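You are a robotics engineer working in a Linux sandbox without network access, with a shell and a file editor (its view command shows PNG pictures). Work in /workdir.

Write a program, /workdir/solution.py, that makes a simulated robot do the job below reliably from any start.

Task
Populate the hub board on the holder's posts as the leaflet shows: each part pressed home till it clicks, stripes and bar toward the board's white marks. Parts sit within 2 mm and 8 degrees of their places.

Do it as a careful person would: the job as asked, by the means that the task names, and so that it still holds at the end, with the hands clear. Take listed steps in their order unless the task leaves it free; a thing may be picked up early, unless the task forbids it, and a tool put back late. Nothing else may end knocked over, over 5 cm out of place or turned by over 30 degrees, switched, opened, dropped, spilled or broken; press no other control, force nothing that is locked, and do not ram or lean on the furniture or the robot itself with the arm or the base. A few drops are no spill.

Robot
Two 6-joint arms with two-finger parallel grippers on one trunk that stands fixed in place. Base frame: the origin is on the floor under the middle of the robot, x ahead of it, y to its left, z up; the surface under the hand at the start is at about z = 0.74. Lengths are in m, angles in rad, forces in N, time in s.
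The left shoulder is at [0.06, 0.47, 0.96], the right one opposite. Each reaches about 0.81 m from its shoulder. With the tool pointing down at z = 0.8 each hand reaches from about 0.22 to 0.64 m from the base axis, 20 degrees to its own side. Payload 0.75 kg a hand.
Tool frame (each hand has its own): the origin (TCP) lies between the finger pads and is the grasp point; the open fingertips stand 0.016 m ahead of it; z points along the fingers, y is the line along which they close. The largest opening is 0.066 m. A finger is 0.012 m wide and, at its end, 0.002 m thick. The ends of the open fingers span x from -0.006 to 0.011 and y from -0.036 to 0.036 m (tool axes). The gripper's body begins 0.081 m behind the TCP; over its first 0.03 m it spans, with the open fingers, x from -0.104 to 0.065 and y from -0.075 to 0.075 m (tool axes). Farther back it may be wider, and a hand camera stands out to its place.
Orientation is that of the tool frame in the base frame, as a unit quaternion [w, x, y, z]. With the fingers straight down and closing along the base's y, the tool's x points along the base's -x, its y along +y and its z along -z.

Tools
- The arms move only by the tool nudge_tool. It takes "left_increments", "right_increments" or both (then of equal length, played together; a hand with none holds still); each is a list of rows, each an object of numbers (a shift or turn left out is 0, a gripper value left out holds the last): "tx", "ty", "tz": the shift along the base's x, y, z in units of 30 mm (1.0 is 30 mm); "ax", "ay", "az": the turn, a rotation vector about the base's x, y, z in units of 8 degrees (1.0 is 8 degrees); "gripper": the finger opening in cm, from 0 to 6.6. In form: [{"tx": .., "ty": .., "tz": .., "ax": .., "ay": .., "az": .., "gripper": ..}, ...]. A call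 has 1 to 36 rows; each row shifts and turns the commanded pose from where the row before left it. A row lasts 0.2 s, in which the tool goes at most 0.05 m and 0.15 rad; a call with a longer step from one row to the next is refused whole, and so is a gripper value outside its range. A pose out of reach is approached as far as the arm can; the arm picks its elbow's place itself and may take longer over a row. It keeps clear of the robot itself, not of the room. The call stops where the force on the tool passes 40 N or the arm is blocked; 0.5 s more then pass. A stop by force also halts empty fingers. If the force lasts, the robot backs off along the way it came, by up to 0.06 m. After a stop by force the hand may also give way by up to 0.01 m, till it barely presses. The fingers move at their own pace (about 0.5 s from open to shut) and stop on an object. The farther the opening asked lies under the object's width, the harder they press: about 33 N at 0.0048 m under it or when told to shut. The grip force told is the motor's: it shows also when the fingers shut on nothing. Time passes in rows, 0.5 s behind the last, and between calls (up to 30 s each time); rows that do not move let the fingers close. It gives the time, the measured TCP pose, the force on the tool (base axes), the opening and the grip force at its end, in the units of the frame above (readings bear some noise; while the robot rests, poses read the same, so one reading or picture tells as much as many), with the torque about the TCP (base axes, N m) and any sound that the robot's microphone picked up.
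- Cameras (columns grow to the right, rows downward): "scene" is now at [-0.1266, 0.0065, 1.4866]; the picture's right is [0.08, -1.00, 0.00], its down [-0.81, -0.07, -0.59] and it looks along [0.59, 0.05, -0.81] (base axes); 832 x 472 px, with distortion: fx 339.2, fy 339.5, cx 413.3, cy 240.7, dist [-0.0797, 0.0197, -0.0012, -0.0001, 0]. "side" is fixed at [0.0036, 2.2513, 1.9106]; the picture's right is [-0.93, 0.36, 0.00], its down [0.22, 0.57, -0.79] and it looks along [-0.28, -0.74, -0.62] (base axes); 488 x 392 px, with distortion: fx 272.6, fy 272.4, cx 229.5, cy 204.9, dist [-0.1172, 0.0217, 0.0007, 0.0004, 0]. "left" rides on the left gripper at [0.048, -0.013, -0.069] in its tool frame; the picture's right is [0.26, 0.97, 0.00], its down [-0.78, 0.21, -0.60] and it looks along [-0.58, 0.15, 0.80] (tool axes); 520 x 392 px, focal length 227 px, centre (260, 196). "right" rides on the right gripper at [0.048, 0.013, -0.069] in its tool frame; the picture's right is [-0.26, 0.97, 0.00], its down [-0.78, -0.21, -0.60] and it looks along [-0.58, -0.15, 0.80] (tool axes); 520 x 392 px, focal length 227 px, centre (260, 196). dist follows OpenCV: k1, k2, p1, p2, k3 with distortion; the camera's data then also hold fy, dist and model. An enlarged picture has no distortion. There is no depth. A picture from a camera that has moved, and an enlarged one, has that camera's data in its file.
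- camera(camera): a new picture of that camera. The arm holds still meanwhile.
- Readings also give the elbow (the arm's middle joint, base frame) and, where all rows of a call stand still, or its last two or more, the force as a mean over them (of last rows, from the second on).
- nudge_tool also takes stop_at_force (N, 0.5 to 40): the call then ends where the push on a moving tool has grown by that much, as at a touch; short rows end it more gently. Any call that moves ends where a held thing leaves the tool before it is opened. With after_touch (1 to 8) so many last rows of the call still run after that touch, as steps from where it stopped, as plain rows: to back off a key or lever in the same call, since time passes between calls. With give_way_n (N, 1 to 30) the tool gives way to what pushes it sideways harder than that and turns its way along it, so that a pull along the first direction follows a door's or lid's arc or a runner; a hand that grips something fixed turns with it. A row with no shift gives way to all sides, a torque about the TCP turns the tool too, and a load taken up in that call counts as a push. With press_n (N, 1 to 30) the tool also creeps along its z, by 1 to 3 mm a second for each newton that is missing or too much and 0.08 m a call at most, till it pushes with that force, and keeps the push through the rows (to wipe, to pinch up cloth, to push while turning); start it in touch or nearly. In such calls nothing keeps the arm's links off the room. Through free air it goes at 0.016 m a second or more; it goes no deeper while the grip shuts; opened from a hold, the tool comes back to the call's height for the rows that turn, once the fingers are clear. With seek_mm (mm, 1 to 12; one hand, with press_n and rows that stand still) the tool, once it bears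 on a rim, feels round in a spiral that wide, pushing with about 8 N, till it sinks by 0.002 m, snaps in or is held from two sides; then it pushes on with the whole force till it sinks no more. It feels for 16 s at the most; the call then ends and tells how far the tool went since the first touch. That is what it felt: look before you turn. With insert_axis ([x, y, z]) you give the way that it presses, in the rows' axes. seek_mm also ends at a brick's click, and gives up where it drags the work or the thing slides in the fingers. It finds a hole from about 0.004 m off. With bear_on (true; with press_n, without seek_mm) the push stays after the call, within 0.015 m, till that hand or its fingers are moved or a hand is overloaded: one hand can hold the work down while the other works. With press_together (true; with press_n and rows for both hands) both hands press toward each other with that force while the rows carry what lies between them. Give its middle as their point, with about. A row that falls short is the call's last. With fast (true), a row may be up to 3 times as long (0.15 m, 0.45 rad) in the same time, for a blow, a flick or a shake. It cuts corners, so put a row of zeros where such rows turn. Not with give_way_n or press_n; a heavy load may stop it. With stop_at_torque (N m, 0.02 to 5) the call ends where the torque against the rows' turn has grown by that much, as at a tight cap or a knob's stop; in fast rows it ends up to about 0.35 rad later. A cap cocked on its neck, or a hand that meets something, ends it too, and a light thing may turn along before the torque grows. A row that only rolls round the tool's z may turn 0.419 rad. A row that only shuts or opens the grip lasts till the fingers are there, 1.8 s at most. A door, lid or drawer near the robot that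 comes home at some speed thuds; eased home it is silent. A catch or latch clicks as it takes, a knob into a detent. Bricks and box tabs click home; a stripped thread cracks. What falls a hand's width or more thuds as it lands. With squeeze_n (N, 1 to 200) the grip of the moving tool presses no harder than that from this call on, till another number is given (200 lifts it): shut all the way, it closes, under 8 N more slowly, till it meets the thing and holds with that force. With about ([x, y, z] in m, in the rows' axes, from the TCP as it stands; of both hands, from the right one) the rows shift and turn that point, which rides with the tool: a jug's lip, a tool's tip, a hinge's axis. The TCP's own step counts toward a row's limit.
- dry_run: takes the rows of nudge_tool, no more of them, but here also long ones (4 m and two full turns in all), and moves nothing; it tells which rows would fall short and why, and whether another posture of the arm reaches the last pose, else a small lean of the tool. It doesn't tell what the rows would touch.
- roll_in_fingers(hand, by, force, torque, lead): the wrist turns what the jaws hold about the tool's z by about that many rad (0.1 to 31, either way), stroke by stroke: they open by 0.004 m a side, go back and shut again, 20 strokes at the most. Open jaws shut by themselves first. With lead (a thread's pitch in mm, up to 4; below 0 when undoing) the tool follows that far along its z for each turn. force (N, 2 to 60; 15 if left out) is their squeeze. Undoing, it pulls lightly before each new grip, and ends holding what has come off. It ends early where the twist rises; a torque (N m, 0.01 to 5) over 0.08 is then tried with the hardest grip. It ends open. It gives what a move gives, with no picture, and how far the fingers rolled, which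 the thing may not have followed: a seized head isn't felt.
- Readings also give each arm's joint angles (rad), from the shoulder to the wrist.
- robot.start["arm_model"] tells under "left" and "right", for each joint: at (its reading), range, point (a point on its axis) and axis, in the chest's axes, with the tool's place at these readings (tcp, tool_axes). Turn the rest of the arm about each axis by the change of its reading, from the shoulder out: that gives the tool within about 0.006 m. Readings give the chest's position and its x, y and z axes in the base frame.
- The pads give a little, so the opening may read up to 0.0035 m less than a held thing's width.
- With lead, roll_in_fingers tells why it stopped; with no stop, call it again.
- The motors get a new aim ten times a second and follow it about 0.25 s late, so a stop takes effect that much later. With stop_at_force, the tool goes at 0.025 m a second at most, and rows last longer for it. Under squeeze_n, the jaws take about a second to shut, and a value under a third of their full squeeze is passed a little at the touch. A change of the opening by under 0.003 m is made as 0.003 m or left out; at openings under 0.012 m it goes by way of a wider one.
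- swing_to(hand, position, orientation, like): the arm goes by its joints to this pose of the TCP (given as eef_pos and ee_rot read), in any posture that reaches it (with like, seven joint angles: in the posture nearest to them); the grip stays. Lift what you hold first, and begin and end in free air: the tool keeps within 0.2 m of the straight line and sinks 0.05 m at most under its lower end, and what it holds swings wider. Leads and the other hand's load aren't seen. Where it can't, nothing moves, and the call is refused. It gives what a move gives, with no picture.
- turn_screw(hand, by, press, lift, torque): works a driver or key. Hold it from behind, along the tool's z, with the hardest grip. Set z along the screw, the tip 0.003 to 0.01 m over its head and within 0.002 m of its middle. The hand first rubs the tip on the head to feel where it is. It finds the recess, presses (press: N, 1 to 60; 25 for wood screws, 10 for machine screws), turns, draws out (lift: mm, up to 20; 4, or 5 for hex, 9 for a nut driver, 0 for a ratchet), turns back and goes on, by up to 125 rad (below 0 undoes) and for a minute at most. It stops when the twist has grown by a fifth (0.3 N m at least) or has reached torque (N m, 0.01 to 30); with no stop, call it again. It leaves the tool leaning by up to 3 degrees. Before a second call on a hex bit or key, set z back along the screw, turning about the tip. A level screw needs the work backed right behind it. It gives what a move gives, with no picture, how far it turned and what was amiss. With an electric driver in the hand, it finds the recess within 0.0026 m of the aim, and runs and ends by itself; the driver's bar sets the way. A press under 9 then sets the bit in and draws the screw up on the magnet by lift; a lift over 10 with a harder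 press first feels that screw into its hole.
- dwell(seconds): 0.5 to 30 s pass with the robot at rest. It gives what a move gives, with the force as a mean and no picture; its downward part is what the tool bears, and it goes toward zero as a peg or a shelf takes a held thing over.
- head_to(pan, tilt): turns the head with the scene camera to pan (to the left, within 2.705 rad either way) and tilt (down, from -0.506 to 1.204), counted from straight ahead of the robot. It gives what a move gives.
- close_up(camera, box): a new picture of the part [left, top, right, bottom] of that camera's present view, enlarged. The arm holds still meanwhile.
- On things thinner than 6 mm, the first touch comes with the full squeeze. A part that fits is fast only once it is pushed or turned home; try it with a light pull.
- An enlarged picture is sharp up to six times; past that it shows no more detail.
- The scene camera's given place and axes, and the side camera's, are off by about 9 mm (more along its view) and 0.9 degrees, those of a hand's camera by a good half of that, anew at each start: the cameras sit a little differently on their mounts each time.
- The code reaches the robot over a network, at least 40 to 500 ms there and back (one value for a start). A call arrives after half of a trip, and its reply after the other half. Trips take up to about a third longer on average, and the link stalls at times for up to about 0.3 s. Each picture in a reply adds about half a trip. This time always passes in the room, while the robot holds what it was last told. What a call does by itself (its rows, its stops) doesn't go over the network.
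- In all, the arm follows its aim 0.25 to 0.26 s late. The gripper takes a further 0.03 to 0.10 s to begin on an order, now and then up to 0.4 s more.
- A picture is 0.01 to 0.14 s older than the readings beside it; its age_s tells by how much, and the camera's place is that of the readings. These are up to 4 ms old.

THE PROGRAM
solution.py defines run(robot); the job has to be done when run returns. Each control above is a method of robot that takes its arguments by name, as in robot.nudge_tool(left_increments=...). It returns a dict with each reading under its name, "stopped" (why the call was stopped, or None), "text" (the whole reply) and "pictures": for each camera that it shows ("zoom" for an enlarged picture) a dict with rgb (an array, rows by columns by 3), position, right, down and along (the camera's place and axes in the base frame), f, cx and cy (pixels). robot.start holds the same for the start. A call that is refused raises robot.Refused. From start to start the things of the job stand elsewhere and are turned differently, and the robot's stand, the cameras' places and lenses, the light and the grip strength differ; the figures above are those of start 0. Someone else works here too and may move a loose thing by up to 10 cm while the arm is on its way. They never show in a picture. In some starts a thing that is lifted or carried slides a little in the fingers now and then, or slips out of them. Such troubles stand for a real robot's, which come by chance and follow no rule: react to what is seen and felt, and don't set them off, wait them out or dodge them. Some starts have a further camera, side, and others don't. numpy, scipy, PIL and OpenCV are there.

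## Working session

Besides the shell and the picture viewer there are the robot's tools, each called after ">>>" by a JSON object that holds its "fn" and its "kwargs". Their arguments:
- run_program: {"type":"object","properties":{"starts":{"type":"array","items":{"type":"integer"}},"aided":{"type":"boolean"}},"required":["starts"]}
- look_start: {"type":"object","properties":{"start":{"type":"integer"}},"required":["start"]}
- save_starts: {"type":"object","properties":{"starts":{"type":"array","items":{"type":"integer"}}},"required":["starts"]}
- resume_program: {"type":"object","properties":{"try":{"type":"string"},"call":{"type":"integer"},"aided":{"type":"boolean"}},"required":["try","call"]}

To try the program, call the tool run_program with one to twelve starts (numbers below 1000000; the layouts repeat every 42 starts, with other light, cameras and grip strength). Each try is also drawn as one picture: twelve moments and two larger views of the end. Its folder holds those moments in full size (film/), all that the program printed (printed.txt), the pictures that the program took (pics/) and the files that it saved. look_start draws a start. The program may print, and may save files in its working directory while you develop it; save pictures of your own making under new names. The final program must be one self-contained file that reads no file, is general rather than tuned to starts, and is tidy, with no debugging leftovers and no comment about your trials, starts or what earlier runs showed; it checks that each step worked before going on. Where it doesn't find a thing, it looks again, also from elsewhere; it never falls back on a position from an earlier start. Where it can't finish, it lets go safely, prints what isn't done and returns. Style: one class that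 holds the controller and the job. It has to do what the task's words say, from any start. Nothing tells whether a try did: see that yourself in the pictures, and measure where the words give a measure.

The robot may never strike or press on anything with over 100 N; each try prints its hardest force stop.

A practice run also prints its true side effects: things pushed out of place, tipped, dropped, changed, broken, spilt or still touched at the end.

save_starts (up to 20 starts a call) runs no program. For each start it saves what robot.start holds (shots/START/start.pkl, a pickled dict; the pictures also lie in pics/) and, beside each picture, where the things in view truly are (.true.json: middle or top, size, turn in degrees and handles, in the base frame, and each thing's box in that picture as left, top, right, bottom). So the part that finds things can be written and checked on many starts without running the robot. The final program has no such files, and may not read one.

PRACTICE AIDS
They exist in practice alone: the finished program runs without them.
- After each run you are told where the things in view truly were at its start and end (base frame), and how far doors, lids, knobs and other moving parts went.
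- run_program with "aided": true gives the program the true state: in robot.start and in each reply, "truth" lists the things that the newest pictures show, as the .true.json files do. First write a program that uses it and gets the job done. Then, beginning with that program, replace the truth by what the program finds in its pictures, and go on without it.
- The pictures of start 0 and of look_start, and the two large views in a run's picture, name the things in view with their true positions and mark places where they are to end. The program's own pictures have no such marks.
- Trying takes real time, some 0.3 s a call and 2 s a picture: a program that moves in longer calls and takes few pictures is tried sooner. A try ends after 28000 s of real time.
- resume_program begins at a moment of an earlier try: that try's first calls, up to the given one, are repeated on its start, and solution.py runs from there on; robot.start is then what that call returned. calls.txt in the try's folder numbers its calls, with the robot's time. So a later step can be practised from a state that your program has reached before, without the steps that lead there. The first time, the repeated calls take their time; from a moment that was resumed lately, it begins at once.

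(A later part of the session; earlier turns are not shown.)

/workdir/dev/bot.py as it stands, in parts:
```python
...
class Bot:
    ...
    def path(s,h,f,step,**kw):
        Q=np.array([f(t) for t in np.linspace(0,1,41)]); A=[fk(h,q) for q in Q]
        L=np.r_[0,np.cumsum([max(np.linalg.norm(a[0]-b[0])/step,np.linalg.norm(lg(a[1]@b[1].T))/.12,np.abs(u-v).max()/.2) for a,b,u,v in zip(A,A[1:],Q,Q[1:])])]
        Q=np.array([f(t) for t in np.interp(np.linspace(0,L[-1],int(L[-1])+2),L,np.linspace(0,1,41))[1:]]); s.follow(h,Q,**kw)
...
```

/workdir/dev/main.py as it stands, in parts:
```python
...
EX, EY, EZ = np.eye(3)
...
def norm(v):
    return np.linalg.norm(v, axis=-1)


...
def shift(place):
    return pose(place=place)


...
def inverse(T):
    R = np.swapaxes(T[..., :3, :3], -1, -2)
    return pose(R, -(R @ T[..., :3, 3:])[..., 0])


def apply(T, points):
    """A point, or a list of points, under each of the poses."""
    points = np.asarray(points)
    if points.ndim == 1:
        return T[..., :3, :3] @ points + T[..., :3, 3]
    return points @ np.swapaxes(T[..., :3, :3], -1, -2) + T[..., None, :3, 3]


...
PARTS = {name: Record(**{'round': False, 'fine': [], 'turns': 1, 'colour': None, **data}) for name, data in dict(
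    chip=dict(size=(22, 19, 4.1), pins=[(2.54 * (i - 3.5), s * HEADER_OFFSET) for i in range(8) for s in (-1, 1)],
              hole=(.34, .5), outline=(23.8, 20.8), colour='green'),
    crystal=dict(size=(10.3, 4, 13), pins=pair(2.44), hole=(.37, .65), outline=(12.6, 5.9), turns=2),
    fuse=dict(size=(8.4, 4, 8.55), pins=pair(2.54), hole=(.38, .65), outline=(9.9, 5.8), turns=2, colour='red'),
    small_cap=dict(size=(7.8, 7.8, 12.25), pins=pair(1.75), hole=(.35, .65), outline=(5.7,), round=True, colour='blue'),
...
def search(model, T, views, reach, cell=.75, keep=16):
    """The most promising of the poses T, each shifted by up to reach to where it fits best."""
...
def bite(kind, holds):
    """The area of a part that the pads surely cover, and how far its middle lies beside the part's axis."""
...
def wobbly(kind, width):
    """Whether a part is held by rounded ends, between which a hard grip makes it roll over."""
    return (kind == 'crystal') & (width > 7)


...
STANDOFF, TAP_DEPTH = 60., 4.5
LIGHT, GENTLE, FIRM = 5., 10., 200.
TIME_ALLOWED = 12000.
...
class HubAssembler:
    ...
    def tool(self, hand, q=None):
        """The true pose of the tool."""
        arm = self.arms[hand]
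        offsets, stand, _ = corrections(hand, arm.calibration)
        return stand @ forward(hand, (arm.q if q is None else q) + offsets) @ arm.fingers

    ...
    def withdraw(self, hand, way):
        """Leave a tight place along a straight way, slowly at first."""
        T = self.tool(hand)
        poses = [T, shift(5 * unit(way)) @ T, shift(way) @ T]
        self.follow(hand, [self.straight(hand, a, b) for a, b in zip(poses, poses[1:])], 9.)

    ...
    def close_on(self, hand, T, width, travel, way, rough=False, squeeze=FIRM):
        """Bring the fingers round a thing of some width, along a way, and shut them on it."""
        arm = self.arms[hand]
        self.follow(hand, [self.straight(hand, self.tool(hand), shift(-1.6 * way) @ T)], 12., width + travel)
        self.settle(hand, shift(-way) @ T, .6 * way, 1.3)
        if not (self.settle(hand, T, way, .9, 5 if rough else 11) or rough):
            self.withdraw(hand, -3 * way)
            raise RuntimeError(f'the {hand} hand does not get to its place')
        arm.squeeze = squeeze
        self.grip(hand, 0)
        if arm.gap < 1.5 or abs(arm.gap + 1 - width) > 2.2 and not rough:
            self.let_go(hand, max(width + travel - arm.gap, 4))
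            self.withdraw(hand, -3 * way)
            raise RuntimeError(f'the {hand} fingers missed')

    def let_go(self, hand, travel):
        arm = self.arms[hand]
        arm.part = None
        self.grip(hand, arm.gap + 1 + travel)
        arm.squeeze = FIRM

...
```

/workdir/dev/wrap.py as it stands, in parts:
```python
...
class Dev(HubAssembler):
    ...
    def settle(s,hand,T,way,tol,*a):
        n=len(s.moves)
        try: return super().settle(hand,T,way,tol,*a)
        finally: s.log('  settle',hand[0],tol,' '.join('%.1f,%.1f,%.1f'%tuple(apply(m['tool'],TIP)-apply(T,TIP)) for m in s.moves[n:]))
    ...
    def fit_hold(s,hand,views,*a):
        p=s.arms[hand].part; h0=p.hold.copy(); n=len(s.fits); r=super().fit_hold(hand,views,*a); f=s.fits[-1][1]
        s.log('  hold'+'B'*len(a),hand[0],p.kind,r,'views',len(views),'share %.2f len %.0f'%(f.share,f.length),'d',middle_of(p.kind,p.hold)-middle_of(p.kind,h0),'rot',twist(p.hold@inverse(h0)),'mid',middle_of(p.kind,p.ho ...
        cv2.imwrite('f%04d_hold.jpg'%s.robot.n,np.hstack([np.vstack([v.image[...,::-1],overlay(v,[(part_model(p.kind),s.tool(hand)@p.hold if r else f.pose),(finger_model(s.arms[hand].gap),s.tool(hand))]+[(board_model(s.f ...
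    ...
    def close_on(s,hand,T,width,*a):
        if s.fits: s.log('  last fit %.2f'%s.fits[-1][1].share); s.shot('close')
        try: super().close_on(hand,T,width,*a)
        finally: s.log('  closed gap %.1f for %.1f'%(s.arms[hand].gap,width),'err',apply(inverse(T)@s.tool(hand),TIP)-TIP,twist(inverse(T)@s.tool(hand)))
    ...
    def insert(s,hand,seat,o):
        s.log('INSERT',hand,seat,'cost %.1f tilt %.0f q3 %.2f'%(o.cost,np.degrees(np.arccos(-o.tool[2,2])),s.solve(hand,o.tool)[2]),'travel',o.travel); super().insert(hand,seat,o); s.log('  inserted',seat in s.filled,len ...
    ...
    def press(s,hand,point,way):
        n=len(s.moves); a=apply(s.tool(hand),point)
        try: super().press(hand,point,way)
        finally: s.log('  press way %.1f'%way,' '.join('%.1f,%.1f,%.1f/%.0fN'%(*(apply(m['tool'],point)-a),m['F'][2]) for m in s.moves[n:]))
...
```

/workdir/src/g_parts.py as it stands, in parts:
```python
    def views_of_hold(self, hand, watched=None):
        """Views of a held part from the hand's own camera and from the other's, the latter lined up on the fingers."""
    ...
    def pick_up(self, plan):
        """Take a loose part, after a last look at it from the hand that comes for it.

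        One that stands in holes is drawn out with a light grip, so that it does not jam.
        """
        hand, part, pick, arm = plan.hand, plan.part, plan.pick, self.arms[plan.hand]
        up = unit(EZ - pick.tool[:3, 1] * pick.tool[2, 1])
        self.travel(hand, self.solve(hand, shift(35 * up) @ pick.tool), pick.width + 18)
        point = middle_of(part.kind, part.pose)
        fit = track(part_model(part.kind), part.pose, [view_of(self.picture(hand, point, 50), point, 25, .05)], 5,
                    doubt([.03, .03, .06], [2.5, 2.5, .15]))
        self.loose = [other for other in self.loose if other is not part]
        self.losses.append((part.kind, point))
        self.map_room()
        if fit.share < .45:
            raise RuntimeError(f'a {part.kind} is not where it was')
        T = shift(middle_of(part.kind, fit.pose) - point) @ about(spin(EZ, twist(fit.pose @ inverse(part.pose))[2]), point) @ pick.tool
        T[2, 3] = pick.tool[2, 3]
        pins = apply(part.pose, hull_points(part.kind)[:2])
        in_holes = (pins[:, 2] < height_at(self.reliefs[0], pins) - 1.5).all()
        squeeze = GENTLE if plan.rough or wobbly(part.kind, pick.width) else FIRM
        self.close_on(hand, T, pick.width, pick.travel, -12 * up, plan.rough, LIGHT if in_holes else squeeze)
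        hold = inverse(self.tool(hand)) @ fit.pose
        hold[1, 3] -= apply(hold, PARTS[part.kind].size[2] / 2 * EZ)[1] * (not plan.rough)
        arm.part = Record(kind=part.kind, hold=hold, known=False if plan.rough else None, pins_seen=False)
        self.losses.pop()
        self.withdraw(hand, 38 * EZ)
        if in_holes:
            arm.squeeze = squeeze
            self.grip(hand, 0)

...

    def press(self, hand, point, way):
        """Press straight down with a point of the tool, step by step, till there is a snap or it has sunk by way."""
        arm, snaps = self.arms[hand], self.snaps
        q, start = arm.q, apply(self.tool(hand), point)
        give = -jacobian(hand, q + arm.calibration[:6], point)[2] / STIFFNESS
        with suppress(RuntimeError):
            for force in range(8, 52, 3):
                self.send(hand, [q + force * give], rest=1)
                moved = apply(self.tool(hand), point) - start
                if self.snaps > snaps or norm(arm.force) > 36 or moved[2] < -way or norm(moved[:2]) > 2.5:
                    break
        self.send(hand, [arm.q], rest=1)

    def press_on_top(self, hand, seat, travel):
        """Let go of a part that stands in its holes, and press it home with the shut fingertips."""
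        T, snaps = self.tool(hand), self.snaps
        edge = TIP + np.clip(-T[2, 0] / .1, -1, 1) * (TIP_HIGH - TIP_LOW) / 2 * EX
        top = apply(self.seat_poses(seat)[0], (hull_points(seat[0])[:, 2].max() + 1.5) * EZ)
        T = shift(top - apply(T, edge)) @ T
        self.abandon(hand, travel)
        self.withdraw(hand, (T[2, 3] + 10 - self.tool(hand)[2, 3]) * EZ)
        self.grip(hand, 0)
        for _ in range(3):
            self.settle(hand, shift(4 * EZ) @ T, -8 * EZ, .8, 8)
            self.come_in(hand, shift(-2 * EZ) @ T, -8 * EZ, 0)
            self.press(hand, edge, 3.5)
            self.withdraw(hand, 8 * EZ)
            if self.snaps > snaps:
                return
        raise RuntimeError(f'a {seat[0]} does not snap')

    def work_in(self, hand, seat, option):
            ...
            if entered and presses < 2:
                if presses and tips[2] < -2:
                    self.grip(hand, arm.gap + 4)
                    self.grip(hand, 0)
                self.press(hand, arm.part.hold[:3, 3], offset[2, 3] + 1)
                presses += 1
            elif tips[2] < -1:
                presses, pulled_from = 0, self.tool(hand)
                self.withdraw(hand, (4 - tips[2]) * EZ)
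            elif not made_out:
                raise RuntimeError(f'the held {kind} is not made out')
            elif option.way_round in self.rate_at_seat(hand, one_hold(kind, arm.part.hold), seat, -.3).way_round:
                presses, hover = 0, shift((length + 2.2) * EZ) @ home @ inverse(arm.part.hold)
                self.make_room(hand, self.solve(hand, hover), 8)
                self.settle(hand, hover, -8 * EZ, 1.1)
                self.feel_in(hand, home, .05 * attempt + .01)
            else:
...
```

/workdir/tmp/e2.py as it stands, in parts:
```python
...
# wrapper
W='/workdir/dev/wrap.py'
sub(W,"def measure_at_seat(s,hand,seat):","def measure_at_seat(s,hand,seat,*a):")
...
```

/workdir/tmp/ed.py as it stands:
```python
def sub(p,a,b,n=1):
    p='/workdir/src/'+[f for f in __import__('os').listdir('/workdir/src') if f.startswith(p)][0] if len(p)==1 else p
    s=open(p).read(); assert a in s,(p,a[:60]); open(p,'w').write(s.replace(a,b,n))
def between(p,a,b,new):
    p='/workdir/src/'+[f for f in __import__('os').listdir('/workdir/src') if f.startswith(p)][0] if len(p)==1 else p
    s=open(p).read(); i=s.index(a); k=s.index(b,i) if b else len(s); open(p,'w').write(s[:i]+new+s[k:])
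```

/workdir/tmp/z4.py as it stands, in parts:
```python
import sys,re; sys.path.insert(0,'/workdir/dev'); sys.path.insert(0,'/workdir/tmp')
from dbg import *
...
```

```bash
cd /workdir; cat src/d_plan.py; cat dev/wrap.py; cat dev/driver.py; cat build.sh
```

```text
# ---------------------------------------------------------------- room for the hands
# A relief is a map of the height of whatever stands on the table, one cell to the mm.

RELIEF_CORNER, RELIEF_SIZE = np.array([100, -560]), (800, 1120)
FINGER_ROOM = ((3., 0, 5.), (4., 1, 2.), (6., 2, .5), (9., 3, 0.))      # travel of the fingers, margin, cost
TIP_CLEARANCE = .85


def footprint(T, size):
    return apply(T, np.array([(-1, -1, 0), (1, -1, 0), (1, 1, 0), (-1, 1, 0)]) * np.r_[size[:2], 0] / 2)


def raise_relief(relief, points, height):
    cells = cv2.convexHull(np.round((points[:, :2] - RELIEF_CORNER)[:, ::-1]).astype(np.int32))
    x, y, w, h = cv2.boundingRect(np.clip(cells, 0, np.array(RELIEF_SIZE[::-1], np.int32) - 1))
    patch = cv2.fillConvexPoly(np.zeros((h, w), np.float32), cells - np.int32([x, y]), float(height))
    np.maximum(relief[y:y + h, x:x + w], patch, out=relief[y:y + h, x:x + w])


def widened(relief, radius):
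    return cv2.dilate(relief, cv2.getStructuringElement(cv2.MORPH_ELLIPSE, (2 * radius + 1,) * 2))


def height_at(relief, points):
    x, y = (np.clip((points[..., i] - RELIEF_CORNER[i] + .5).astype(int), 0, RELIEF_SIZE[i] - 1) for i in (0, 1))
    return relief[x, y]


def headroom(relief, T, points):
    """How far points that ride with each of the poses stay above the relief."""
    points = apply(T.astype(np.float32), points.astype(np.float32))
    return (points[..., 2] - height_at(relief, points)).min(-1)


# ---------------------------------------------------------------- holds
# A hold is a part's pose in the tool's frame. A set of holds has, for each, the width between the fingers and a cost.

def hold_set(holds, width, cost):
    return Record(hold=holds, width=np.broadcast_to(width, len(holds)), cost=np.broadcast_to(cost, len(holds)))


def subset(holds, index):
    return Record(**{name: values[index] for name, values in vars(holds).items()})


def joined(sets):
    return Record(**{name: np.concatenate([vars(one)[name] for one in sets]) for name in vars(sets[0])})


def with_cost(holds, cost, **fields):
    """Those holds whose cost stays finite with this added."""
    holds = Record(**{**vars(holds), **fields, 'cost': holds.cost + cost})
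    return subset(holds, holds.cost < np.inf)


def with_slant(holds):
    """The holds, also slanted to either side by as much as the fingers toe in; that adds some reach."""
    return joined([with_cost(holds, 12 * abs(angle), hold=about(spin(EX, angle), TIP) @ holds.hold)
                   for angle in (0, -FLARE_INNER, FLARE_INNER)])


def width_in(kind, holds):
    """The width of a part between the fingers."""
    return np.round(2 * np.ptp(apply(holds, hull_points(kind))[..., 1], axis=-1)) / 2


def bite(kind, holds):
    """The area of a part that the pads surely cover, and how far its middle lies beside the part's axis."""
    part, steps = PARTS[kind], np.linspace(-.43, .43, 7)
    core = np.array(part.size) * ((0, 0, 1) if part.round else {'chip': (1, 1, .5), 'crystal': (.8, .6, 1)}.get(kind, 1))
    points = np.unique(np.stack(grid(steps, steps, np.linspace(-.95, -.05, 10)), -1) * core, axis=0) + part.size[2] * EZ
    x, _, z = np.moveaxis(apply(holds.astype(np.float32), points.astype(np.float32)), -1, 0)
    back = TIP_END - z
    inside = np.min([back, x - TIP_LOW + FLARE_LOW * back, TIP_HIGH + FLARE_HIGH * back - x], 0)
    weight = np.clip((inside - 1) / 2 if part.round else (inside - .3) / 1.2, 0, 1)
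    across = np.cross(holds[:, 1, :3], EZ)
    area = weight.mean(1) * core[2] * np.maximum(np.abs(across) @ core, 4)
    return area, np.abs((weight @ points * across).sum(1)) / (weight.sum(1) + 1e-6)


def bite_cost(kind, holds):
    area = bite(kind, holds)[0]
    return np.where(area > 4, 20 / (area + 1e-6), np.inf)


@lru_cache(None)
def hold_family(kind, quarter):
    """The holds that squeeze a part along its x axis (quarter 0) or along its y axis (quarter 1)."""
    size = PARTS[kind].size
    low = CHIP_SPACER if kind == 'chip' else 0
    pitch, across, depth = grid(np.radians(np.arange(-180, 180, 10)), np.arange(-7.5, 8, 1.5), np.linspace(-.6, 1.2, 13))
    extent = np.maximum(np.abs(np.sin(pitch)) * size[1 - quarter] + np.abs(np.cos(pitch)) * (size[2] - low), 4.5) / 2
    holds = inverse(frame(-EZ, EY, (size[2] + low) / 2 * EZ) @ spin(EZ, -quarter * np.pi / 2) @ spin(EY, pitch)
                    @ shift(np.outer(across, EX) + np.outer(depth * extent, EZ) - TIP))
    return with_cost(hold_set(holds, size[quarter], 0.), bite_cost(kind, holds), aside=bite(kind, holds)[1])


def one_hold(kind, hold):
    area, aside = bite(kind, hold[None])
    return with_cost(hold_set(hold[None], width_in(kind, hold), 0.), 20 / (area + 2), aside=aside)


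def square_holds(kind, angles, keep=lambda holds: slice(None)):
    """The holds that squeeze a part along directions at these angles from its x axis."""
    sets = []
    for angle in angles:
        quarter = 0 if PARTS[kind].round else round(angle / (np.pi / 2)) % 2
        family = hold_family(kind, quarter)
        family = subset(family, keep(family))
        family.hold = family.hold @ spin(EZ, quarter * np.pi / 2 - angle)
        sets.append(family)
    return joined(sets)


def squeeze_angles(kind, count=24):
    count = count if PARTS[kind].round else 4
    return np.arange(count) * 2 * np.pi / count


def pressing_cost(holds):
    """What it costs that a part is held at a slant, or beside its axis, when it is pressed home."""
    slant = np.arccos(np.clip(-holds.hold[:, 2, 2], -1, 1))
    return np.where(slant < 1.2, (holds.aside / 2.2) ** 2 + 25 * np.maximum(slant - .7, 0) ** 2, np.inf)


def wobbly(kind, width):
    """Whether a part is held by rounded ends, between which a hard grip makes it roll over."""
    return (kind == 'crystal') & (width > 7)


@lru_cache(None)
def upright_holds(kind):
    """The holds from above that suit pressing a part home."""
    holds = square_holds(kind, squeeze_angles(kind), lambda holds: (holds.aside < 2.2) & (holds.hold[:, 2, 2] < -.55) & (
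        np.arange(len(holds.cost)) % (3 if PARTS[kind].round else 1) == 0))
    return with_slant(holds) if kind == 'chip' else holds


def picking_holds(kind, T):
    """The square holds by which a part at this pose can be taken from above."""
    angles = squeeze_angles(kind, 12)
    if PARTS[kind].round and abs(T[2, 2]) < .95:
        angles = np.arctan2(T[2, 1], T[2, 0]) + np.array([-1, 1]) * np.pi / 2
    holds = square_holds(kind, angles)
    tools = T @ inverse(holds.hold)
    holds = with_cost(holds, np.where((tools[:, 2, 2] < -.45) & (np.abs(tools[:, 2, 1]) < .6), 4 * tools[:, 2, 1] ** 2, np.inf))
    return with_slant(holds) if kind == 'chip' else holds


def level_tools(headings, pitches):
    """Orientations of the tool with the fingers side by side, leaning by each pitch toward each heading."""
    angle, pitch = grid(headings, pitches)
    return spin(EZ, angle) @ frame(-EZ, -EX) @ spin(EY, pitch)


def board_holds():
    """The holds across the board's two headers."""
    tools = level_tools((0, np.pi), np.radians(np.arange(-65, 66, 5)))
    places = np.r_[CHIP_SEAT, 2.6] + np.outer(np.abs(tools[:, 2, 0]) * (TIP_HIGH - TIP_LOW) / 2, EZ)
    return with_slant(hold_set(inverse(shift(places) @ tools @ shift(-TIP)), 2 * HEADER_OFFSET + HEADER_SIZE[1], 0.))


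def crossing_cost(hold, width, others):
    """What it costs one hand to take a part by each of the other holds while the second has this hold of it."""
    T = hold @ inverse(others.hold)
    balls = BALLS[2:, :3], BALLS[2:, 3]
    room = np.where(T[:, 2, 2] < .2, gap_between(balls, (apply(T, balls[0]), balls[1])) - 5, -1)
    for other_width in np.unique(others.width):
        live = np.flatnonzero((others.width == other_width) & (room > 0))
        for D, a, b in ((T[live], width, other_width), (inverse(T[live]), other_width, width)):
            skin = apply(D.astype(np.float32), finger_skin(b - 1, 7.).astype(np.float32))
            room[live] = np.minimum(room[live], distance_to(finger_solids(a - 1, 7.), skin).min(-1))
    return np.where(room > .9, 3 * np.maximum(1 - room / 3.5, 0) ** 2, np.inf)


def hold_guesses(kind, gap):
    """Holds, centred between the fingertips, that agree with the opening that the fingers came to."""
    pitch, angle = grid(np.radians(np.arange(0, 360, 6)), squeeze_angles(kind, 18))
    holds = shift(TIP) @ inverse(spin(EZ, angle) @ frame(-EZ, EY, PARTS[kind].size[2] / 2 * EZ) @ spin(EY, pitch))
    misfit = np.abs(width_in(kind, holds) - 1 - gap)
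    return holds[misfit < misfit.min() + 1.5]
"""dev wrapper: logs calls/pictures, checkpoints"""
import sys,os,traceback; sys.path.insert(0,'/workdir/dev')
from dbg import *
import main
class Counted:
    def __init__(s,robot,n=0): s._r=robot; s.n=n; s.start=robot.start; s.Refused=robot.Refused; s.last=robot.start
    def __getattr__(s,k):
        f=getattr(s._r,k)
        def g(**kw):
            r=f(**kw); s.n+=1; s.last=r; return r
        return g
def fmt(T): return '%s h%.0f'%(np.round(T[:3,3],1),np.degrees(heading(T)))
class Dev(HubAssembler):
    def __init__(s,robot,ck=None):
        s.moves=[]; s.t0=time.time(); s.L=open('log.txt','w',buffering=1); s.depth=0; s.fits=[]; s.keep=True
        if ck:
            n,st=pickle.load(open(ck,'rb')); s.robot=Counted(robot,n); s.__dict__.update({'last_survey':None,**st}); s.map_room(); s.head=HubAssembler.picture(s,'scene')
        else: super().__init__(Counted(robot))
        for name in('refine',):
            f=getattr(main,name); f=getattr(f,'orig',f)
            def g(model,T,views,*a,f=f,**k):
                r=f(model,T,views,*a,**k); s.fits.append((model,r[0],views)); s.fits=s.fits[-20:]; return r
            g.orig=f; setattr(main,name,g)
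    def log(s,*a): print('%d t%.0f'%(s.robot.n,s.reply['t']),*a,file=s.L)
    def picture(s,camera,point=None,span=None):
        if time.time()-s.t0>11000: raise KeyboardInterrupt('real time')
        p=super().picture(camera,point,span); p.hand=camera; p.n=s.robot.n; p.point=point; p.truth=s.robot.last.get('truth')
        if camera in HANDS: p.tool=s.tool(camera); p.gap=s.arms[camera].gap; p.tools={h:(s.tool(h),s.arms[h].gap,copy.deepcopy(s.arms[h].part)) for h in HANDS}
        if s.keep: pickle.dump(p,open('p%04d.pkl'%p.n,'wb'))
        return p
    def send(s,hand,aims=(),gap=None,rest=0):
        a=s.arms[hand]; q0=a.q.copy(); aim0=a.aim.copy()
        try: super().send(hand,aims,gap,rest)
        finally:
            s.moves.append(dict(n=s.robot.n,t=s.reply['t'],h=hand,q0=q0,aim0=aim0,aims=np.array(aims),q=a.q.copy(),F=a.force,gap=a.gap,tool=s.tool(hand),bias=a.bias))
            for l in s.reply['text'].split('\n'):
                if not l.startswith(('t:','left_','right_','chest','head','left joints allow','right joints allow','stops so far')): s.log('TEXT',l[:300])
    def settle(s,hand,T,way,tol,*a):
        n=len(s.moves)
        try: return super().settle(hand,T,way,tol,*a)
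        finally: s.log('  settle',hand[0],tol,' '.join('%.1f,%.1f,%.1f'%tuple(apply(m['tool'],TIP)-apply(T,TIP)) for m in s.moves[n:]))
    def shot(s,tag,fit=None):
        model,f,views=fit or s.fits[-1]
        cv2.imwrite('f%04d_%s.jpg'%(s.robot.n,tag),np.hstack([np.vstack([v.image[...,::-1],overlay(v,[(model,f.pose)])]) for v in views]))
    def examine(s,point,kinds):
        s.fits=[]; r,b=super().examine(point,kinds)
        best=sorted(s.fits,key=lambda f:-f[1].score/len(f[2]))
        name={id(part_model(k)):k for k in PARTS}
        s.log('examine',point.round(),r and '%s %s %s beside %.2f'%(r.kind,middle_of(r.kind,r.pose).round(1),r.pose[2,:3].round(2),b.strength),' '.join('%s:%.0f/%.2f'%(name[id(m)],f.score/len(v),f.share) for m,f,v in best[:3]))
        if best: s.shot('ex',best[0])
        s.fits=[]
        return r,b
    def sight_board(s,b): r=super().sight_board(b); s.log('board',r is not None and (fmt(r),r[2,:2].round(3))); return r
    def sight_holder(s): r=super().sight_holder(); s.log('holder',fmt(r),s.fits[-1][1].share); s.shot('holder'); return r
    def fit_fingers(s,h): super().fit_fingers(h); F=s.arms[h].fingers; s.log('fingers',h,apply(F,TIP)-TIP,twist(F),[round(f[1].share,2) for f in s.fits[-2:]]); s.shot('fing')
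    def fit_hold(s,hand,views,*a):
        p=s.arms[hand].part; h0=p.hold.copy(); n=len(s.fits); r=super().fit_hold(hand,views,*a); f=s.fits[-1][1]
        s.log('  hold'+'B'*len(a),hand[0],p.kind,r,'views',len(views),'share %.2f len %.0f'%(f.share,f.length),'d',middle_of(p.kind,p.hold)-middle_of(p.kind,h0),'rot',twist(p.hold@inverse(h0)),'mid',middle_of(p.kind,p.hold),'gap %.1f'%s.arms[hand].gap,'bite',np.ravel(bite(p.kind,p.hold[None])))
        cv2.imwrite('f%04d_hold.jpg'%s.robot.n,np.hstack([np.vstack([v.image[...,::-1],overlay(v,[(part_model(p.kind),s.tool(hand)@p.hold if r else f.pose),(finger_model(s.arms[hand].gap),s.tool(hand))]+[(board_model(s.filled),s.plates['board'])]*(v.doubt==.08))]) for v in views])); return r
    def pick_up(s,plan):
        k=plan.pick; s.log('PICK',plan.hand,plan.part.kind,middle_of(plan.part.kind,plan.part.pose).round(),'cost %.1f own %.1f'%(plan.cost,k.cost),'rough'*plan.rough,'tilt %.0f'%np.degrees(np.arccos(-k.tool[2,2])),'hz %.2f'%k.hold[2,2],'w',k.width,k.travel,'bite',np.ravel(bite(plan.part.kind,k.hold[None])))
        super().pick_up(plan)
    def close_on(s,hand,T,width,*a):
        if s.fits: s.log('  last fit %.2f'%s.fits[-1][1].share); s.shot('close')
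        try: super().close_on(hand,T,width,*a)
        finally: s.log('  closed gap %.1f for %.1f'%(s.arms[hand].gap,width),'err',apply(inverse(T)@s.tool(hand),TIP)-TIP,twist(inverse(T)@s.tool(hand)))
    def put_down(s,hand): s.log('PUT',hand); super().put_down(hand)
    def hand_over(s,g,m): s.log('HANDOVER from',g,'cost %.1f offer %.1f'%(m.cost,m.offer.cost),'at',s.tool(g,m.q)[:3,3].round(),'w',m.offer.width); super().hand_over(g,m)
    def insert(s,hand,seat,o):
        s.log('INSERT',hand,seat,'cost %.1f tilt %.0f q3 %.2f'%(o.cost,np.degrees(np.arccos(-o.tool[2,2])),s.solve(hand,o.tool)[2]),'travel',o.travel); super().insert(hand,seat,o); s.log('  inserted',seat in s.filled,len(s.filled))
    def measure_at_seat(s,hand,seat,*a):
        b=s.plates['board']; s.fits=[]
        try: return super().measure_at_seat(hand,seat,*a)
        finally:
            D=inverse(b)@s.plates['board']; O=min((inverse(T)@s.tool(hand)@s.arms[hand].part.hold for T in s.seat_poses(seat)),key=lambda D:norm(twist(D)))
            s.log('  board d',D[:3,3],twist(D)*1e3,'share',s.fits and round(s.fits[0][1].share,2),'| tips',apply(O,-pin_length(seat[0])*EZ),'rot',twist(O))
    def feel_in(s,hand,home,w):
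        n=len(s.moves); p=s.arms[hand].part
        try: super().feel_in(hand,home,w)
        finally: s.log('  feel',' '.join('%.1f,%.1f,%.1f/%.0f/%.0fN'%(*(apply(m['tool']@p.hold,-pin_length(p.kind)*EZ)-home[:3,3]),1e3*twist(inverse(home)@m['tool']@p.hold)[2],m['F'][2]) for m in s.moves[n:]))
    def press(s,hand,point,way):
        n=len(s.moves); a=apply(s.tool(hand),point)
        try: super().press(hand,point,way)
        finally: s.log('  press way %.1f'%way,' '.join('%.1f,%.1f,%.1f/%.0fN'%(*(apply(m['tool'],point)-a),m['F'][2]) for m in s.moves[n:]))
    def persist(s,tries,step,*a):
        def f(*a):
            try: return step(*a)
            except (RuntimeError,ValueError,s.robot.Refused) as e:
                s.log('TROUBLE',e)
                if type(e) is not RuntimeError: s.log(traceback.format_exc())
                raise
            finally:
                if s.robot.n!=getattr(s,'lastck',-1): s.lastck=s.robot.n; s.checkpoint(step.__name__)
        super().persist(tries,f,*a)
    def survey(s,*a):
        n=len(s.loose); s.log('SURVEY',a and a[1:]); super().survey(*a); s.log('  surveyed',n,'->',len(s.loose),dict(s.missing())); return True
    def comb(s,points,wanted):
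        if s.missing().keys()&wanted: s.log('COMB',len(points),np.round(points[0]),wanted)
        super().comb(points,wanted)
    def press_on_top(s,*a): s.log('TOP PRESS'); super().press_on_top(*a)
    def advance(s,seat):
        if getattr(s,'lastseat',None)!=seat: s.lastseat=seat; s.log('STAGE',seat,dict(s.missing()))
        return super().advance(seat)
    def calibrate(s): s.log('STAGE calibrate'); return super().calibrate()
    def explore(s,limit=7000,seats=None):
        import shutil; shutil.copy('/workdir/dev/main.py','main_used.txt'); s.deadline=limit
        try:
            if seats is None: s.assemble()
            else:
                for seat in s.open_seats()[:seats]: s.persist(36,s.advance,seat)
        except Exception: s.log(traceback.format_exc()); s.checkpoint('err'); print('CRASH')
        s.log('END',len(s.filled)); print('filled',len(s.filled))
    def state(s): return {k:v for k,v in s.__dict__.items() if k not in('robot','L','moves','t0','fits','depth','keep','reliefs','ground','head','last_survey')}
    def checkpoint(s,name):
        pickle.dump((s.robot.n,s.state()),open('ck_%04d_%s.pkl'%(s.robot.n,name),'wb')); pickle.dump(s.moves,open('moves.pkl','wb'))
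        s.log('CK real %.0f'%(time.time()-s.t0))
import copy
import sys; sys.path.insert(0,'/workdir/dev')
from wrap import *
def run(robot): Dev(robot).explore()
#!/bin/sh
cd /workdir; cat src/*.py > dev/main.py
```

```bash
cd /workdir; cat tmp/ed.py; python3 - <<'E'
import re,glob,collections
rows=[]
for f in sorted(glob.glob('runs/04[0-4]_*/log.txt')):
    ctx=''
    for l in open(f):
        if ' PICK ' in l: ctx='pick '+l.split()[4]+(' rough' if 'rough' in l else '')
        elif 'HANDOVER' in l: ctx='hand'
        elif ' holder ' in l: ctx='board'
        m=re.search(r'closed gap ([\d.]+) for ([\d.]+)',l)
        if m: rows.append((ctx,float(m[1])+1-float(m[2]),f.split('/')[1],l.split()[0]))
d=collections.defaultdict(list)
for c,x,f,n in rows: d[c].append(round(x,1))
for c in d:
    v=sorted(d[c]); print(c,len(v),v[:5],v[-14:])
E
```

```text
def sub(p,a,b,n=1):
    p='/workdir/src/'+[f for f in __import__('os').listdir('/workdir/src') if f.startswith(p)][0] if len(p)==1 else p
    s=open(p).read(); assert a in s,(p,a[:60]); open(p,'w').write(s.replace(a,b,n))
def between(p,a,b,new):
    p='/workdir/src/'+[f for f in __import__('os').listdir('/workdir/src') if f.startswith(p)][0] if len(p)==1 else p
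    s=open(p).read(); i=s.index(a); k=s.index(b,i) if b else len(s); open(p,'w').write(s[:i]+new+s[k:])
board 42 [-0.2, 0.0, 0.1, 0.1, 0.1] [0.3, 0.3, 0.3, 0.3, 0.3, 0.3, 0.3, 0.4, 0.4, 0.5, 0.5, 0.5, 0.5, 0.5]
pick chip 63 [-1.5, -0.3, -0.3, -0.3, -0.3] [-0.1, -0.1, -0.1, -0.1, -0.1, -0.1, -0.1, -0.1, -0.1, -0.1, -0.1, 0.0, 0.0, 0.5]
hand 377 [-0.8, -0.7, -0.7, -0.7, -0.7] [0.5, 2.0, 8.2, 8.3, 8.6, 8.8, 8.8, 9.0, 9.1, 9.2, 9.2, 9.2, 9.4, 9.5]
pick crystal 45 [0.2, 0.3, 0.3, 0.3, 0.5] [1.1, 1.1, 1.1, 1.1, 1.1, 1.1, 1.3, 1.3, 1.3, 1.3, 1.3, 9.6, 10.7, 10.7]
pick fuse 187 [-0.2, -0.2, -0.2, -0.2, -0.2] [0.4, 9.7, 9.7, 9.7, 9.7, 9.8, 10.3, 10.5, 10.5, 10.5, 10.6, 10.9, 11.0, 11.6]
pick fuse rough 12 [-6.2, -6.1, -6.1, -6.0, -5.2] [-6.2, -6.1, -6.1, -6.0, -5.2, -1.5, -1.5, -1.0, -0.6, -0.2, 8.1, 8.1]
pick small_cap 174 [-0.7, -0.7, -0.7, -0.6, -0.6] [-0.1, -0.1, 0.0, 0.0, 0.0, 0.0, 0.0, 0.0, 0.0, 0.8, 5.7, 9.8, 9.9, 11.1]
pick coil 31 [-0.7, -0.6, -0.6, -0.5, -0.4] [-0.4, -0.3, -0.3, -0.3, -0.3, -0.3, -0.3, -0.3, -0.3, -0.3, -0.3, -0.3, -0.3, 11.0]
pick large_cap rough 12 [-2.3, -2.1, -2.1, -2.0, -1.3] [-2.3, -2.1, -2.1, -2.0, -1.3, -1.1, -1.1, -1.0, -0.6, -0.4, -0.4, 9.7]
pick large_cap 24 [-0.6, -0.5, -0.4, -0.3, -0.3] [-0.1, 0.0, 0.0, 0.0, 0.0, 0.0, 0.0, 0.0, 0.0, 0.0, 0.1, 0.1, 0.1, 0.1]
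pick jack 42 [-0.3, -0.3, -0.3, -0.3, -0.3] [-0.1, -0.1, -0.1, -0.1, -0.1, -0.1, -0.1, -0.1, -0.1, -0.1, -0.1, 0.0, 0.6, 10.1]
pick host 30 [-0.4, -0.3, -0.3, -0.3, -0.3] [0.0, 0.0, 0.0, 0.0, 0.0, 0.0, 0.0, 0.1, 0.1, 0.1, 0.1, 0.1, 9.6, 9.9]
pick usb 96 [-0.3, -0.3, -0.3, -0.3, -0.3] [0.1, 0.1, 0.1, 0.1, 0.1, 0.1, 0.1, 0.1, 0.1, 0.1, 0.1, 0.5, 0.5, 9.9]
pick crystal rough 21 [-18.0, -5.5, -4.5, -3.8, -3.4] [-2.3, -1.6, -1.5, -1.3, -1.1, -0.4, -0.3, -0.2, -0.2, 7.6, 7.9, 8.0, 8.1, 9.5]
pick small_cap rough 10 [-4.0, -3.3, -3.3, -3.3, -1.9] [-4.0, -3.3, -3.3, -3.3, -1.9, -1.9, -1.0, -0.7, -0.6, -0.5]
pick usb rough 6 [-8.4, -5.9, -5.4, -5.3, -4.2] [-8.4, -5.9, -5.4, -5.3, -4.2, -1.6]
pick coil rough 6 [-5.4, -2.0, -1.2, -0.5, -0.5] [-5.4, -2.0, -1.2, -0.5, -0.5, 7.8]
pick host rough 3 [-5.1, -2.1, -1.7] [-5.1, -2.1, -1.7]
pick jack rough 5 [-5.1, -4.9, -2.2, -1.2, -0.4] [-5.1, -4.9, -2.2, -1.2, -0.4]
```

```bash
cd /workdir; cp -r src tmp/src_044; cat > tmp/e1.py <<'E'
import sys; sys.path.insert(0,'/workdir/tmp')
from ed import *
sub('e','LIGHT, GENTLE, FIRM = 5., 10., 200.','GENTLE, FIRM = 5., 200.')
sub('f','if arm.gap < 1.5 or abs(arm.gap + 1 - width) > 2.2 and not rough:','if arm.gap < 1.5 or not (rough or -2.2 < arm.gap + 1 - width < (1.3 if squeeze == FIRM else 2.2)):')
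between('g','''        One that stands in holes is drawn out''','''        hand, part, pick, arm = plan.hand''','''        One that stands in holes is drawn out with a light grip, so that it does not jam. A wobbly hold is looked at
        before the lift, and taken deeper if it is shallow.
        """
''')
between('g','''        squeeze = GENTLE if plan.rough or wobbly''','''        self.losses.pop()
        self.withdraw(hand, 38 * EZ)''','''        shaky = wobbly(part.kind, pick.width)
        squeeze = GENTLE if plan.rough or shaky else FIRM
        for deeper in (.4, 1.1, 1.8) if shaky else (0.,):
            self.close_on(hand, shift(-deeper * EZ) @ T, pick.width, pick.travel, -12 * up, plan.rough,
                          GENTLE if in_holes else squeeze)
            hold = inverse(self.tool(hand)) @ fit.pose
            hold[1, 3] -= apply(hold, PARTS[part.kind].size[2] / 2 * EZ)[1] * (not plan.rough)
            arm.part = Record(kind=part.kind, hold=hold, known=False if plan.rough else None, pins_seen=False)
            if not (shaky and self.fit_hold(hand, self.views_of_hold(hand))) or bite(part.kind, arm.part.hold[None])[0] > 4:
                break
            self.let_go(hand, pick.travel)
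        else:
            raise RuntimeError(f'the fingers get no hold of a {part.kind}')
''')
sub('g','def press(self, hand, point, way):','def press(self, hand, point, way, step=3):')
sub('g','"""Press straight down with a point of the tool, step by step, till there is a snap or it has sunk by way."""','"""Press straight down with a point of the tool, in steps of some N, till there is a snap or it has sunk by way."""')
sub('g','for force in range(8, 52, 3):','for force in range(8, 43 + 3 * step, step):')
sub('g','norm(arm.force) > 36 or','norm(arm.force) > 27 + 3 * step or')
sub('g','''        for _ in range(3):
            self.settle(hand, shift(4 * EZ) @ T''','''        for step in (3, 5, 9):
            self.settle(hand, shift(4 * EZ) @ T''')
sub('g','self.press(hand, edge, 3.5)','self.press(hand, edge, 3.5, step)')
sub('g','''                self.withdraw(hand, (4 - tips[2]) * EZ)''','''                outward = home[:3, 1] * np.clip(tips[1], -2, 2) * (kind == 'chip')
                self.withdraw(hand, (4 - tips[2]) * EZ + outward)''')
sub('/workdir/dev/wrap.py','def press(s,hand,point,way):','def press(s,hand,point,way,*k):')
sub('/workdir/dev/wrap.py','super().press(hand,point,way)','super().press(hand,point,way,*k)')
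E
python3 tmp/e1.py; grep -n "GENTLE\|LIGHT" src/*; sed -n 195,245p src/g_parts.py; grep -h -A4 "PICK.*crystal" runs/044_*/log.txt | grep -v settle | cut -c1-220 | head -70
```

```text
src/e_job.py:15:GENTLE, FIRM = 5., 200.
src/g_parts.py:210:        squeeze = GENTLE if plan.rough or shaky else FIRM
src/g_parts.py:213:                          GENTLE if in_holes else squeeze)
        up = unit(EZ - pick.tool[:3, 1] * pick.tool[2, 1])
        self.travel(hand, self.solve(hand, shift(35 * up) @ pick.tool), pick.width + 18)
        point = middle_of(part.kind, part.pose)
        fit = track(part_model(part.kind), part.pose, [view_of(self.picture(hand, point, 50), point, 25, .05)], 5,
                    doubt([.03, .03, .06], [2.5, 2.5, .15]))
        self.loose = [other for other in self.loose if other is not part]
        self.losses.append((part.kind, point))
        self.map_room()
        if fit.share < .45:
            raise RuntimeError(f'a {part.kind} is not where it was')
        T = shift(middle_of(part.kind, fit.pose) - point) @ about(spin(EZ, twist(fit.pose @ inverse(part.pose))[2]), point) @ pick.tool
        T[2, 3] = pick.tool[2, 3]
        pins = apply(part.pose, hull_points(part.kind)[:2])
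        in_holes = (pins[:, 2] < height_at(self.reliefs[0], pins) - 1.5).all()
        shaky = wobbly(part.kind, pick.width)
        squeeze = GENTLE if plan.rough or shaky else FIRM
        for deeper in (.4, 1.1, 1.8) if shaky else (0.,):
            self.close_on(hand, shift(-deeper * EZ) @ T, pick.width, pick.travel, -12 * up, plan.rough,
                          GENTLE if in_holes else squeeze)
            hold = inverse(self.tool(hand)) @ fit.pose
            hold[1, 3] -= apply(hold, PARTS[part.kind].size[2] / 2 * EZ)[1] * (not plan.rough)
            arm.part = Record(kind=part.kind, hold=hold, known=False if plan.rough else None, pins_seen=False)
            if not (shaky and self.fit_hold(hand, self.views_of_hold(hand))) or bite(part.kind, arm.part.hold[None])[0] > 4:
                break
            self.let_go(hand, pick.travel)
        else:
            raise RuntimeError(f'the fingers get no hold of a {part.kind}')
        self.losses.pop()
        self.withdraw(hand, 38 * EZ)
        if in_holes:
            arm.squeeze = squeeze
            self.grip(hand, 0)

    def plan_rest(self, hand, attitudes):
        """A few ways for a hand to let its part go at each of the open places, in any of these attitudes."""
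        part, plans, drops = self.arms[hand].part, [], np.repeat((.5, 2.5, 6.), len(attitudes))
        lowest = apply(attitudes, hull_points(part.kind))[..., 2].min(1)
        for place in self.free_places():
            T = np.tile(shift(place - middle_of(part.kind, attitudes) * [1, 1, 0] - np.outer(lowest, EZ)) @ attitudes, (3, 1, 1))
            holds = with_cost(subset(one_hold(part.kind, part.hold), np.zeros(len(T), int)), drops, pose=T)
            holds = self.rate(hand, holds, shift(np.outer(drops, EZ)) @ T)
            plans += [subset(holds, i) for i in self.cheapest(holds.cost, 6, 4.)]
        return plans

    def put_down(self, hand):
        """Lay the held part at an open place, turned so that it is easy to bring to its seat from there."""
        part = self.arms[hand].part
        if part.known is None:
            self.fit_hold(hand, self.views_of_hold(hand))
        seat = max((seat for seat in self.open_seats() + SEATS if seat[0] == part.kind), key=lambda seat: seat not in self.filled)
        attitudes, takers = resting_attitudes(part.kind), self.takers(seat)
480 t1436 PICK left crystal [337. 150. 752.] cost 11.9 own 1.9  tilt 0 hz -0.00 w 10.3 9.0 bite [20.31  0.5 ]
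482 t1447   last fit 0.70
487 t1458   closed gap 10.2 for 10.3 err [-0.   -0.22 -0.04] [ 0. -0. -0.]
--
284 t692 PICK left crystal [363.  91. 753.] cost 11.9 own 1.9  tilt 3 hz -0.00 w 10.3 9.0 bite [20.31  0.5 ]
286 t698   last fit 0.78
290 t705   closed gap 9.8 for 10.3 err [-0.96  0.9  -0.54] [-0.   -0.01  0.  ]
--
514 t1555 PICK left crystal [531.  43. 768.] cost 36.2 own 21.7 rough tilt 46 hz -0.71 w 12.0 6.0 bite [9.56 0.57]
518 t1578   last fit 0.53
528 t1599   closed gap 19.0 for 12.0 err [ 19.09   0.17 -23.82] [ 0.   -0.03  0.  ]
--
265 t716 PICK right crystal [576. -47. 752.] cost 22.3 own 12.3 rough tilt 36 hz 0.04 w 18.0 6.0 bite [11.9   0.04]
267 t727   last fit 0.81
272 t736   closed gap 16.8 for 18.0 err [ 0.24 -0.55 -0.53] [ 0.    0.   -0.01]
--
299 t826 PICK left crystal [366.  63. 760.] cost 7.6 own 2.7  tilt 0 hz -0.00 w 10.3 9.0 bite [11.03  0.5 ]
301 t836   last fit 0.72
311 t858   closed gap 10.6 for 10.3 err [ 0.68 -0.14  0.36] [-0. -0. -0.]
--
348 t929 PICK left crystal [332. 113. 742.] cost 14.6 own 4.6  tilt 0 hz -0.00 w 10.3 4.0 bite [11.44  0.51]
350 t941   last fit 0.78
358 t958   closed gap 10.6 for 10.3 err [-0.04 -0.37  0.46] [ 0.   -0.01 -0.  ]
--
373 t1004 PICK right crystal [370.  36. 752.] cost 10.4 own 3.4  tilt 10 hz 0.17 w 10.3 9.0 bite [10.14  0.66]
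375 t1014   last fit 0.78
382 t1028   closed gap 10.4 for 10.3 err [-0.07  0.53  0.33] [ 0. -0.  0.]
--
147 t446 PICK left crystal [614.  12. 752.] cost 15.1 own 15.1 rough tilt 52 hz 0.32 w 19.0 6.0 bite [9.94 0.24]
149 t466   last fit 0.80
155 t480   closed gap 15.7 for 19.0 err [-1.17  0.89 -0.29] [-0. -0.  0.]
--
291 t891 PICK right crystal [407. -70. 760.] cost 8.2 own 2.7  tilt 0 hz -0.00 w 10.3 9.0 bite [11.03  0.5 ]
293 t898   last fit 0.71
301 t918   closed gap 10.1 for 10.3 err [-0.58 -0.35 -0.61] [ 0. -0. -0.]
--
368 t831 PICK right crystal [323. -88. 752.] cost 8.1 own 2.7  tilt 0 hz -0.00 w 10.3 9.0 bite [11.03  0.5 ]
370 t839   last fit 0.75
378 t856   closed gap 10.4 for 10.3 err [ 0.55  0.89 -0.66] [-0.01  0.01 -0.  ]
```

```bash
cd /workdir; ./build.sh; cp dev/main.py solution.py; python3 -c "import solution; print('ok')"
```

```text
ok
```

>>> {"fn": "run_program", "kwargs": {"starts": [100,101]}}

```text
start 100: the program ran to its end; ended at 4114 s after 1635 calls; force stops 0; side effects: none; picture: runs/045_start100/film.png
truly, at the start (base frame, m): large hub board middle [0.516, 0.245, 0.769], turned -90.0 degrees; upright usb socket middle [0.32, 0.018, 0.753], turned -3.0 degrees; box fuse middle [0.274, 0.02, 0.742], turned -11.0 degrees; square usb socket middle [0.28, 0.216, 0.746], turned -81.0 degrees; box fuse middle [0.609, 0.23, 0.742], turned 27.0 degrees; large capacitor middle [0.346, 0.062, 0.756], turned 161.0 degrees; upright usb socket middle [0.561, 0.083, 0.753], turned 82.0 degrees; tall crystal middle [0.437, 0.294, 0.752], turned 92.0 degrees; small capacitor middle [0.269, -0.029, 0.744], turned 120.0 degrees; upright usb socket middle [0.323, -0.085, 0.753], turned -62.0 degrees; box fuse middle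 [0.34, -0.172, 0.742], turned 14.0 degrees; power jack middle [0.509, -0.008, 0.755], turned 106.0 degrees; chip module middle [0.401, -0.055, 0.758], turned -90.0 degrees; small capacitor middle [0.298, -0.134, 0.744], turned -60.0 degrees; box fuse middle [0.336, 0.108, 0.752], turned 128.0 degrees; choke coil middle [0.552, -0.023, 0.756], turned 33.0 degrees
truly, at the end (base frame, m): large hub board middle [0.469, 0.098, 0.772], turned -89.0 degrees; upright usb socket middle [0.428, 0.055, 0.774], turned -88.0 degrees; box fuse middle [0.446, 0.112, 0.772], turned 84.0 degrees; square usb socket middle [0.509, 0.136, 0.775], turned -89.0 degrees; box fuse middle [0.445, 0.14, 0.772], turned -89.0 degrees; small capacitor middle [0.464, 0.14, 0.773], turned -88.0 degrees; large capacitor middle [0.486, 0.129, 0.777], turned -89.0 degrees; upright usb socket middle [0.426, 0.139, 0.774], turned -88.0 degrees; tall crystal middle [0.485, 0.099, 0.774], turned -89.0 degrees; upright usb socket middle [0.428, 0.083, 0.774], turned -90.0 degrees; power jack middle [0.511, 0.062, 0.774], turned -89.0 degrees; chip module middle [0.509, 0.099, 0.778], turned -89.0 degrees; upright usb socket middle [0.427, 0.111, 0.774], turned -89.0 degrees; hub kit board middle [0.441, 0.095, 0.752], turned -90.0 degrees; teal t-shirt middle [0.618, -0.479, 0.786], its own corners (two of the hem, then the upper outer ends) [[0.519, -0.436, 0.742], [0.551, -0.455, 0.741], [0.521, -0.519, 0.77], [0.521, -0.504, 0.744]], the middle of its top edge [0.676, -0.5, 0.818], 12% lying open; board holder middle [0.469, 0.099, 0.761], turned -89.0 degrees

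start 101: the program ran to its end; ended at 3406 s after 1533 calls; force stops 0; side effects: none; picture: runs/045_start101/film.png
truly, at the start (base frame, m): large hub board middle [0.516, 0.145, 0.769], turned -90.0 degrees; upright usb socket middle [0.373, -0.022, 0.753], turned 130.0 degrees; box fuse middle [0.313, -0.076, 0.752], turned 49.0 degrees; square usb socket middle [0.34, -0.043, 0.755], turned 76.0 degrees; box fuse middle [0.435, 0.153, 0.752], turned -120.0 degrees; small capacitor middle [0.308, -0.119, 0.754], turned 67.0 degrees; large capacitor middle [0.445, 0.195, 0.756], turned -4.0 degrees; upright usb socket middle [0.576, 0.017, 0.753], turned 49.0 degrees; tall crystal middle [0.3, 0.148, 0.752], turned 89.0 degrees; small capacitor middle [0.271, -0.105, 0.744], turned 153.0 degrees; upright usb socket middle [0.531, -0.175, 0.753], turned -174.0 degrees; box fuse middle [0.413, -0.241, 0.742], turned 25.0 degrees; power jack middle [0.282, 0.096, 0.745], turned 111.0 degrees; chip module middle [0.469, -0.162, 0.757], turned 102.0 degrees; small capacitor middle [0.53, -0.217, 0.754], turned 4.0 degrees; box fuse middle [0.374, 0.083, 0.752], turned 81.0 degrees
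truly, at the end (base frame, m): large hub board middle [0.471, -0.005, 0.772], turned -90.0 degrees; upright usb socket middle [0.43, 0.038, 0.774], turned -90.0 degrees; box fuse middle [0.448, 0.01, 0.772], turned 92.0 degrees; square usb socket middle [0.513, 0.032, 0.775], turned -91.0 degrees; box fuse middle [0.448, -0.046, 0.772], turned 85.0 degrees; small capacitor middle [0.467, -0.019, 0.773], turned -91.0 degrees; large capacitor middle [0.488, 0.025, 0.777], turned -91.0 degrees; upright usb socket middle [0.429, -0.046, 0.774], turned -90.0 degrees; tall crystal middle [0.487, -0.005, 0.774], turned 90.0 degrees; upright usb socket middle [0.429, -0.018, 0.774], turned -90.0 degrees; power jack middle [0.512, -0.042, 0.774], turned -91.0 degrees; chip module middle [0.511, -0.005, 0.778], turned -90.0 degrees; box fuse middle [0.448, -0.018, 0.772], turned -90.0 degrees; choke coil middle [0.488, -0.035, 0.774], turned -96.0 degrees; upright usb socket middle [0.429, 0.01, 0.774], turned -90.0 degrees; yellow towel middle [0.661, 0.381, 0.762], its own corners [[0.713, 0.492, 0.747], [0.617, 0.48, 0.741], [0.6, 0.423, 0.749], [0.739, 0.289, 0.741]], 20% lying open
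```

View /workdir/runs/045_start100/film.png

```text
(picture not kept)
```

```bash
cd /workdir; cp solution.py tmp/solution_045.py; ls runs/045_start100 runs/045_start100/film; ls runs/045_start100/pics | wc -l; cat runs/045_start10*/printed.txt; tail -5 runs/045_start100/calls.txt | cut -c1-200; du -sh runs; df -h . | tail -1
```

```text
runs/045_start100:
calls.txt
film
film.png
pics
printed.txt
solution.py

runs/045_start100/film:
00_0s.png
01_82s.png
02_196s.png
03_319s.png
04_665s.png
05_1025s.png
06_1411s.png
07_1937s.png
08_2651s.png
09_3097s.png
10_3619s.png
11_4114s.png
860
1631 4101.4 s nudge_tool
1632 4103.1 s nudge_tool
1633 4105.5 s nudge_tool
1634 4108.9 s nudge_tool
1635 4113.6 s nudge_tool
22G	runs
/dev/vda        252G   24G   58G  30% /
```

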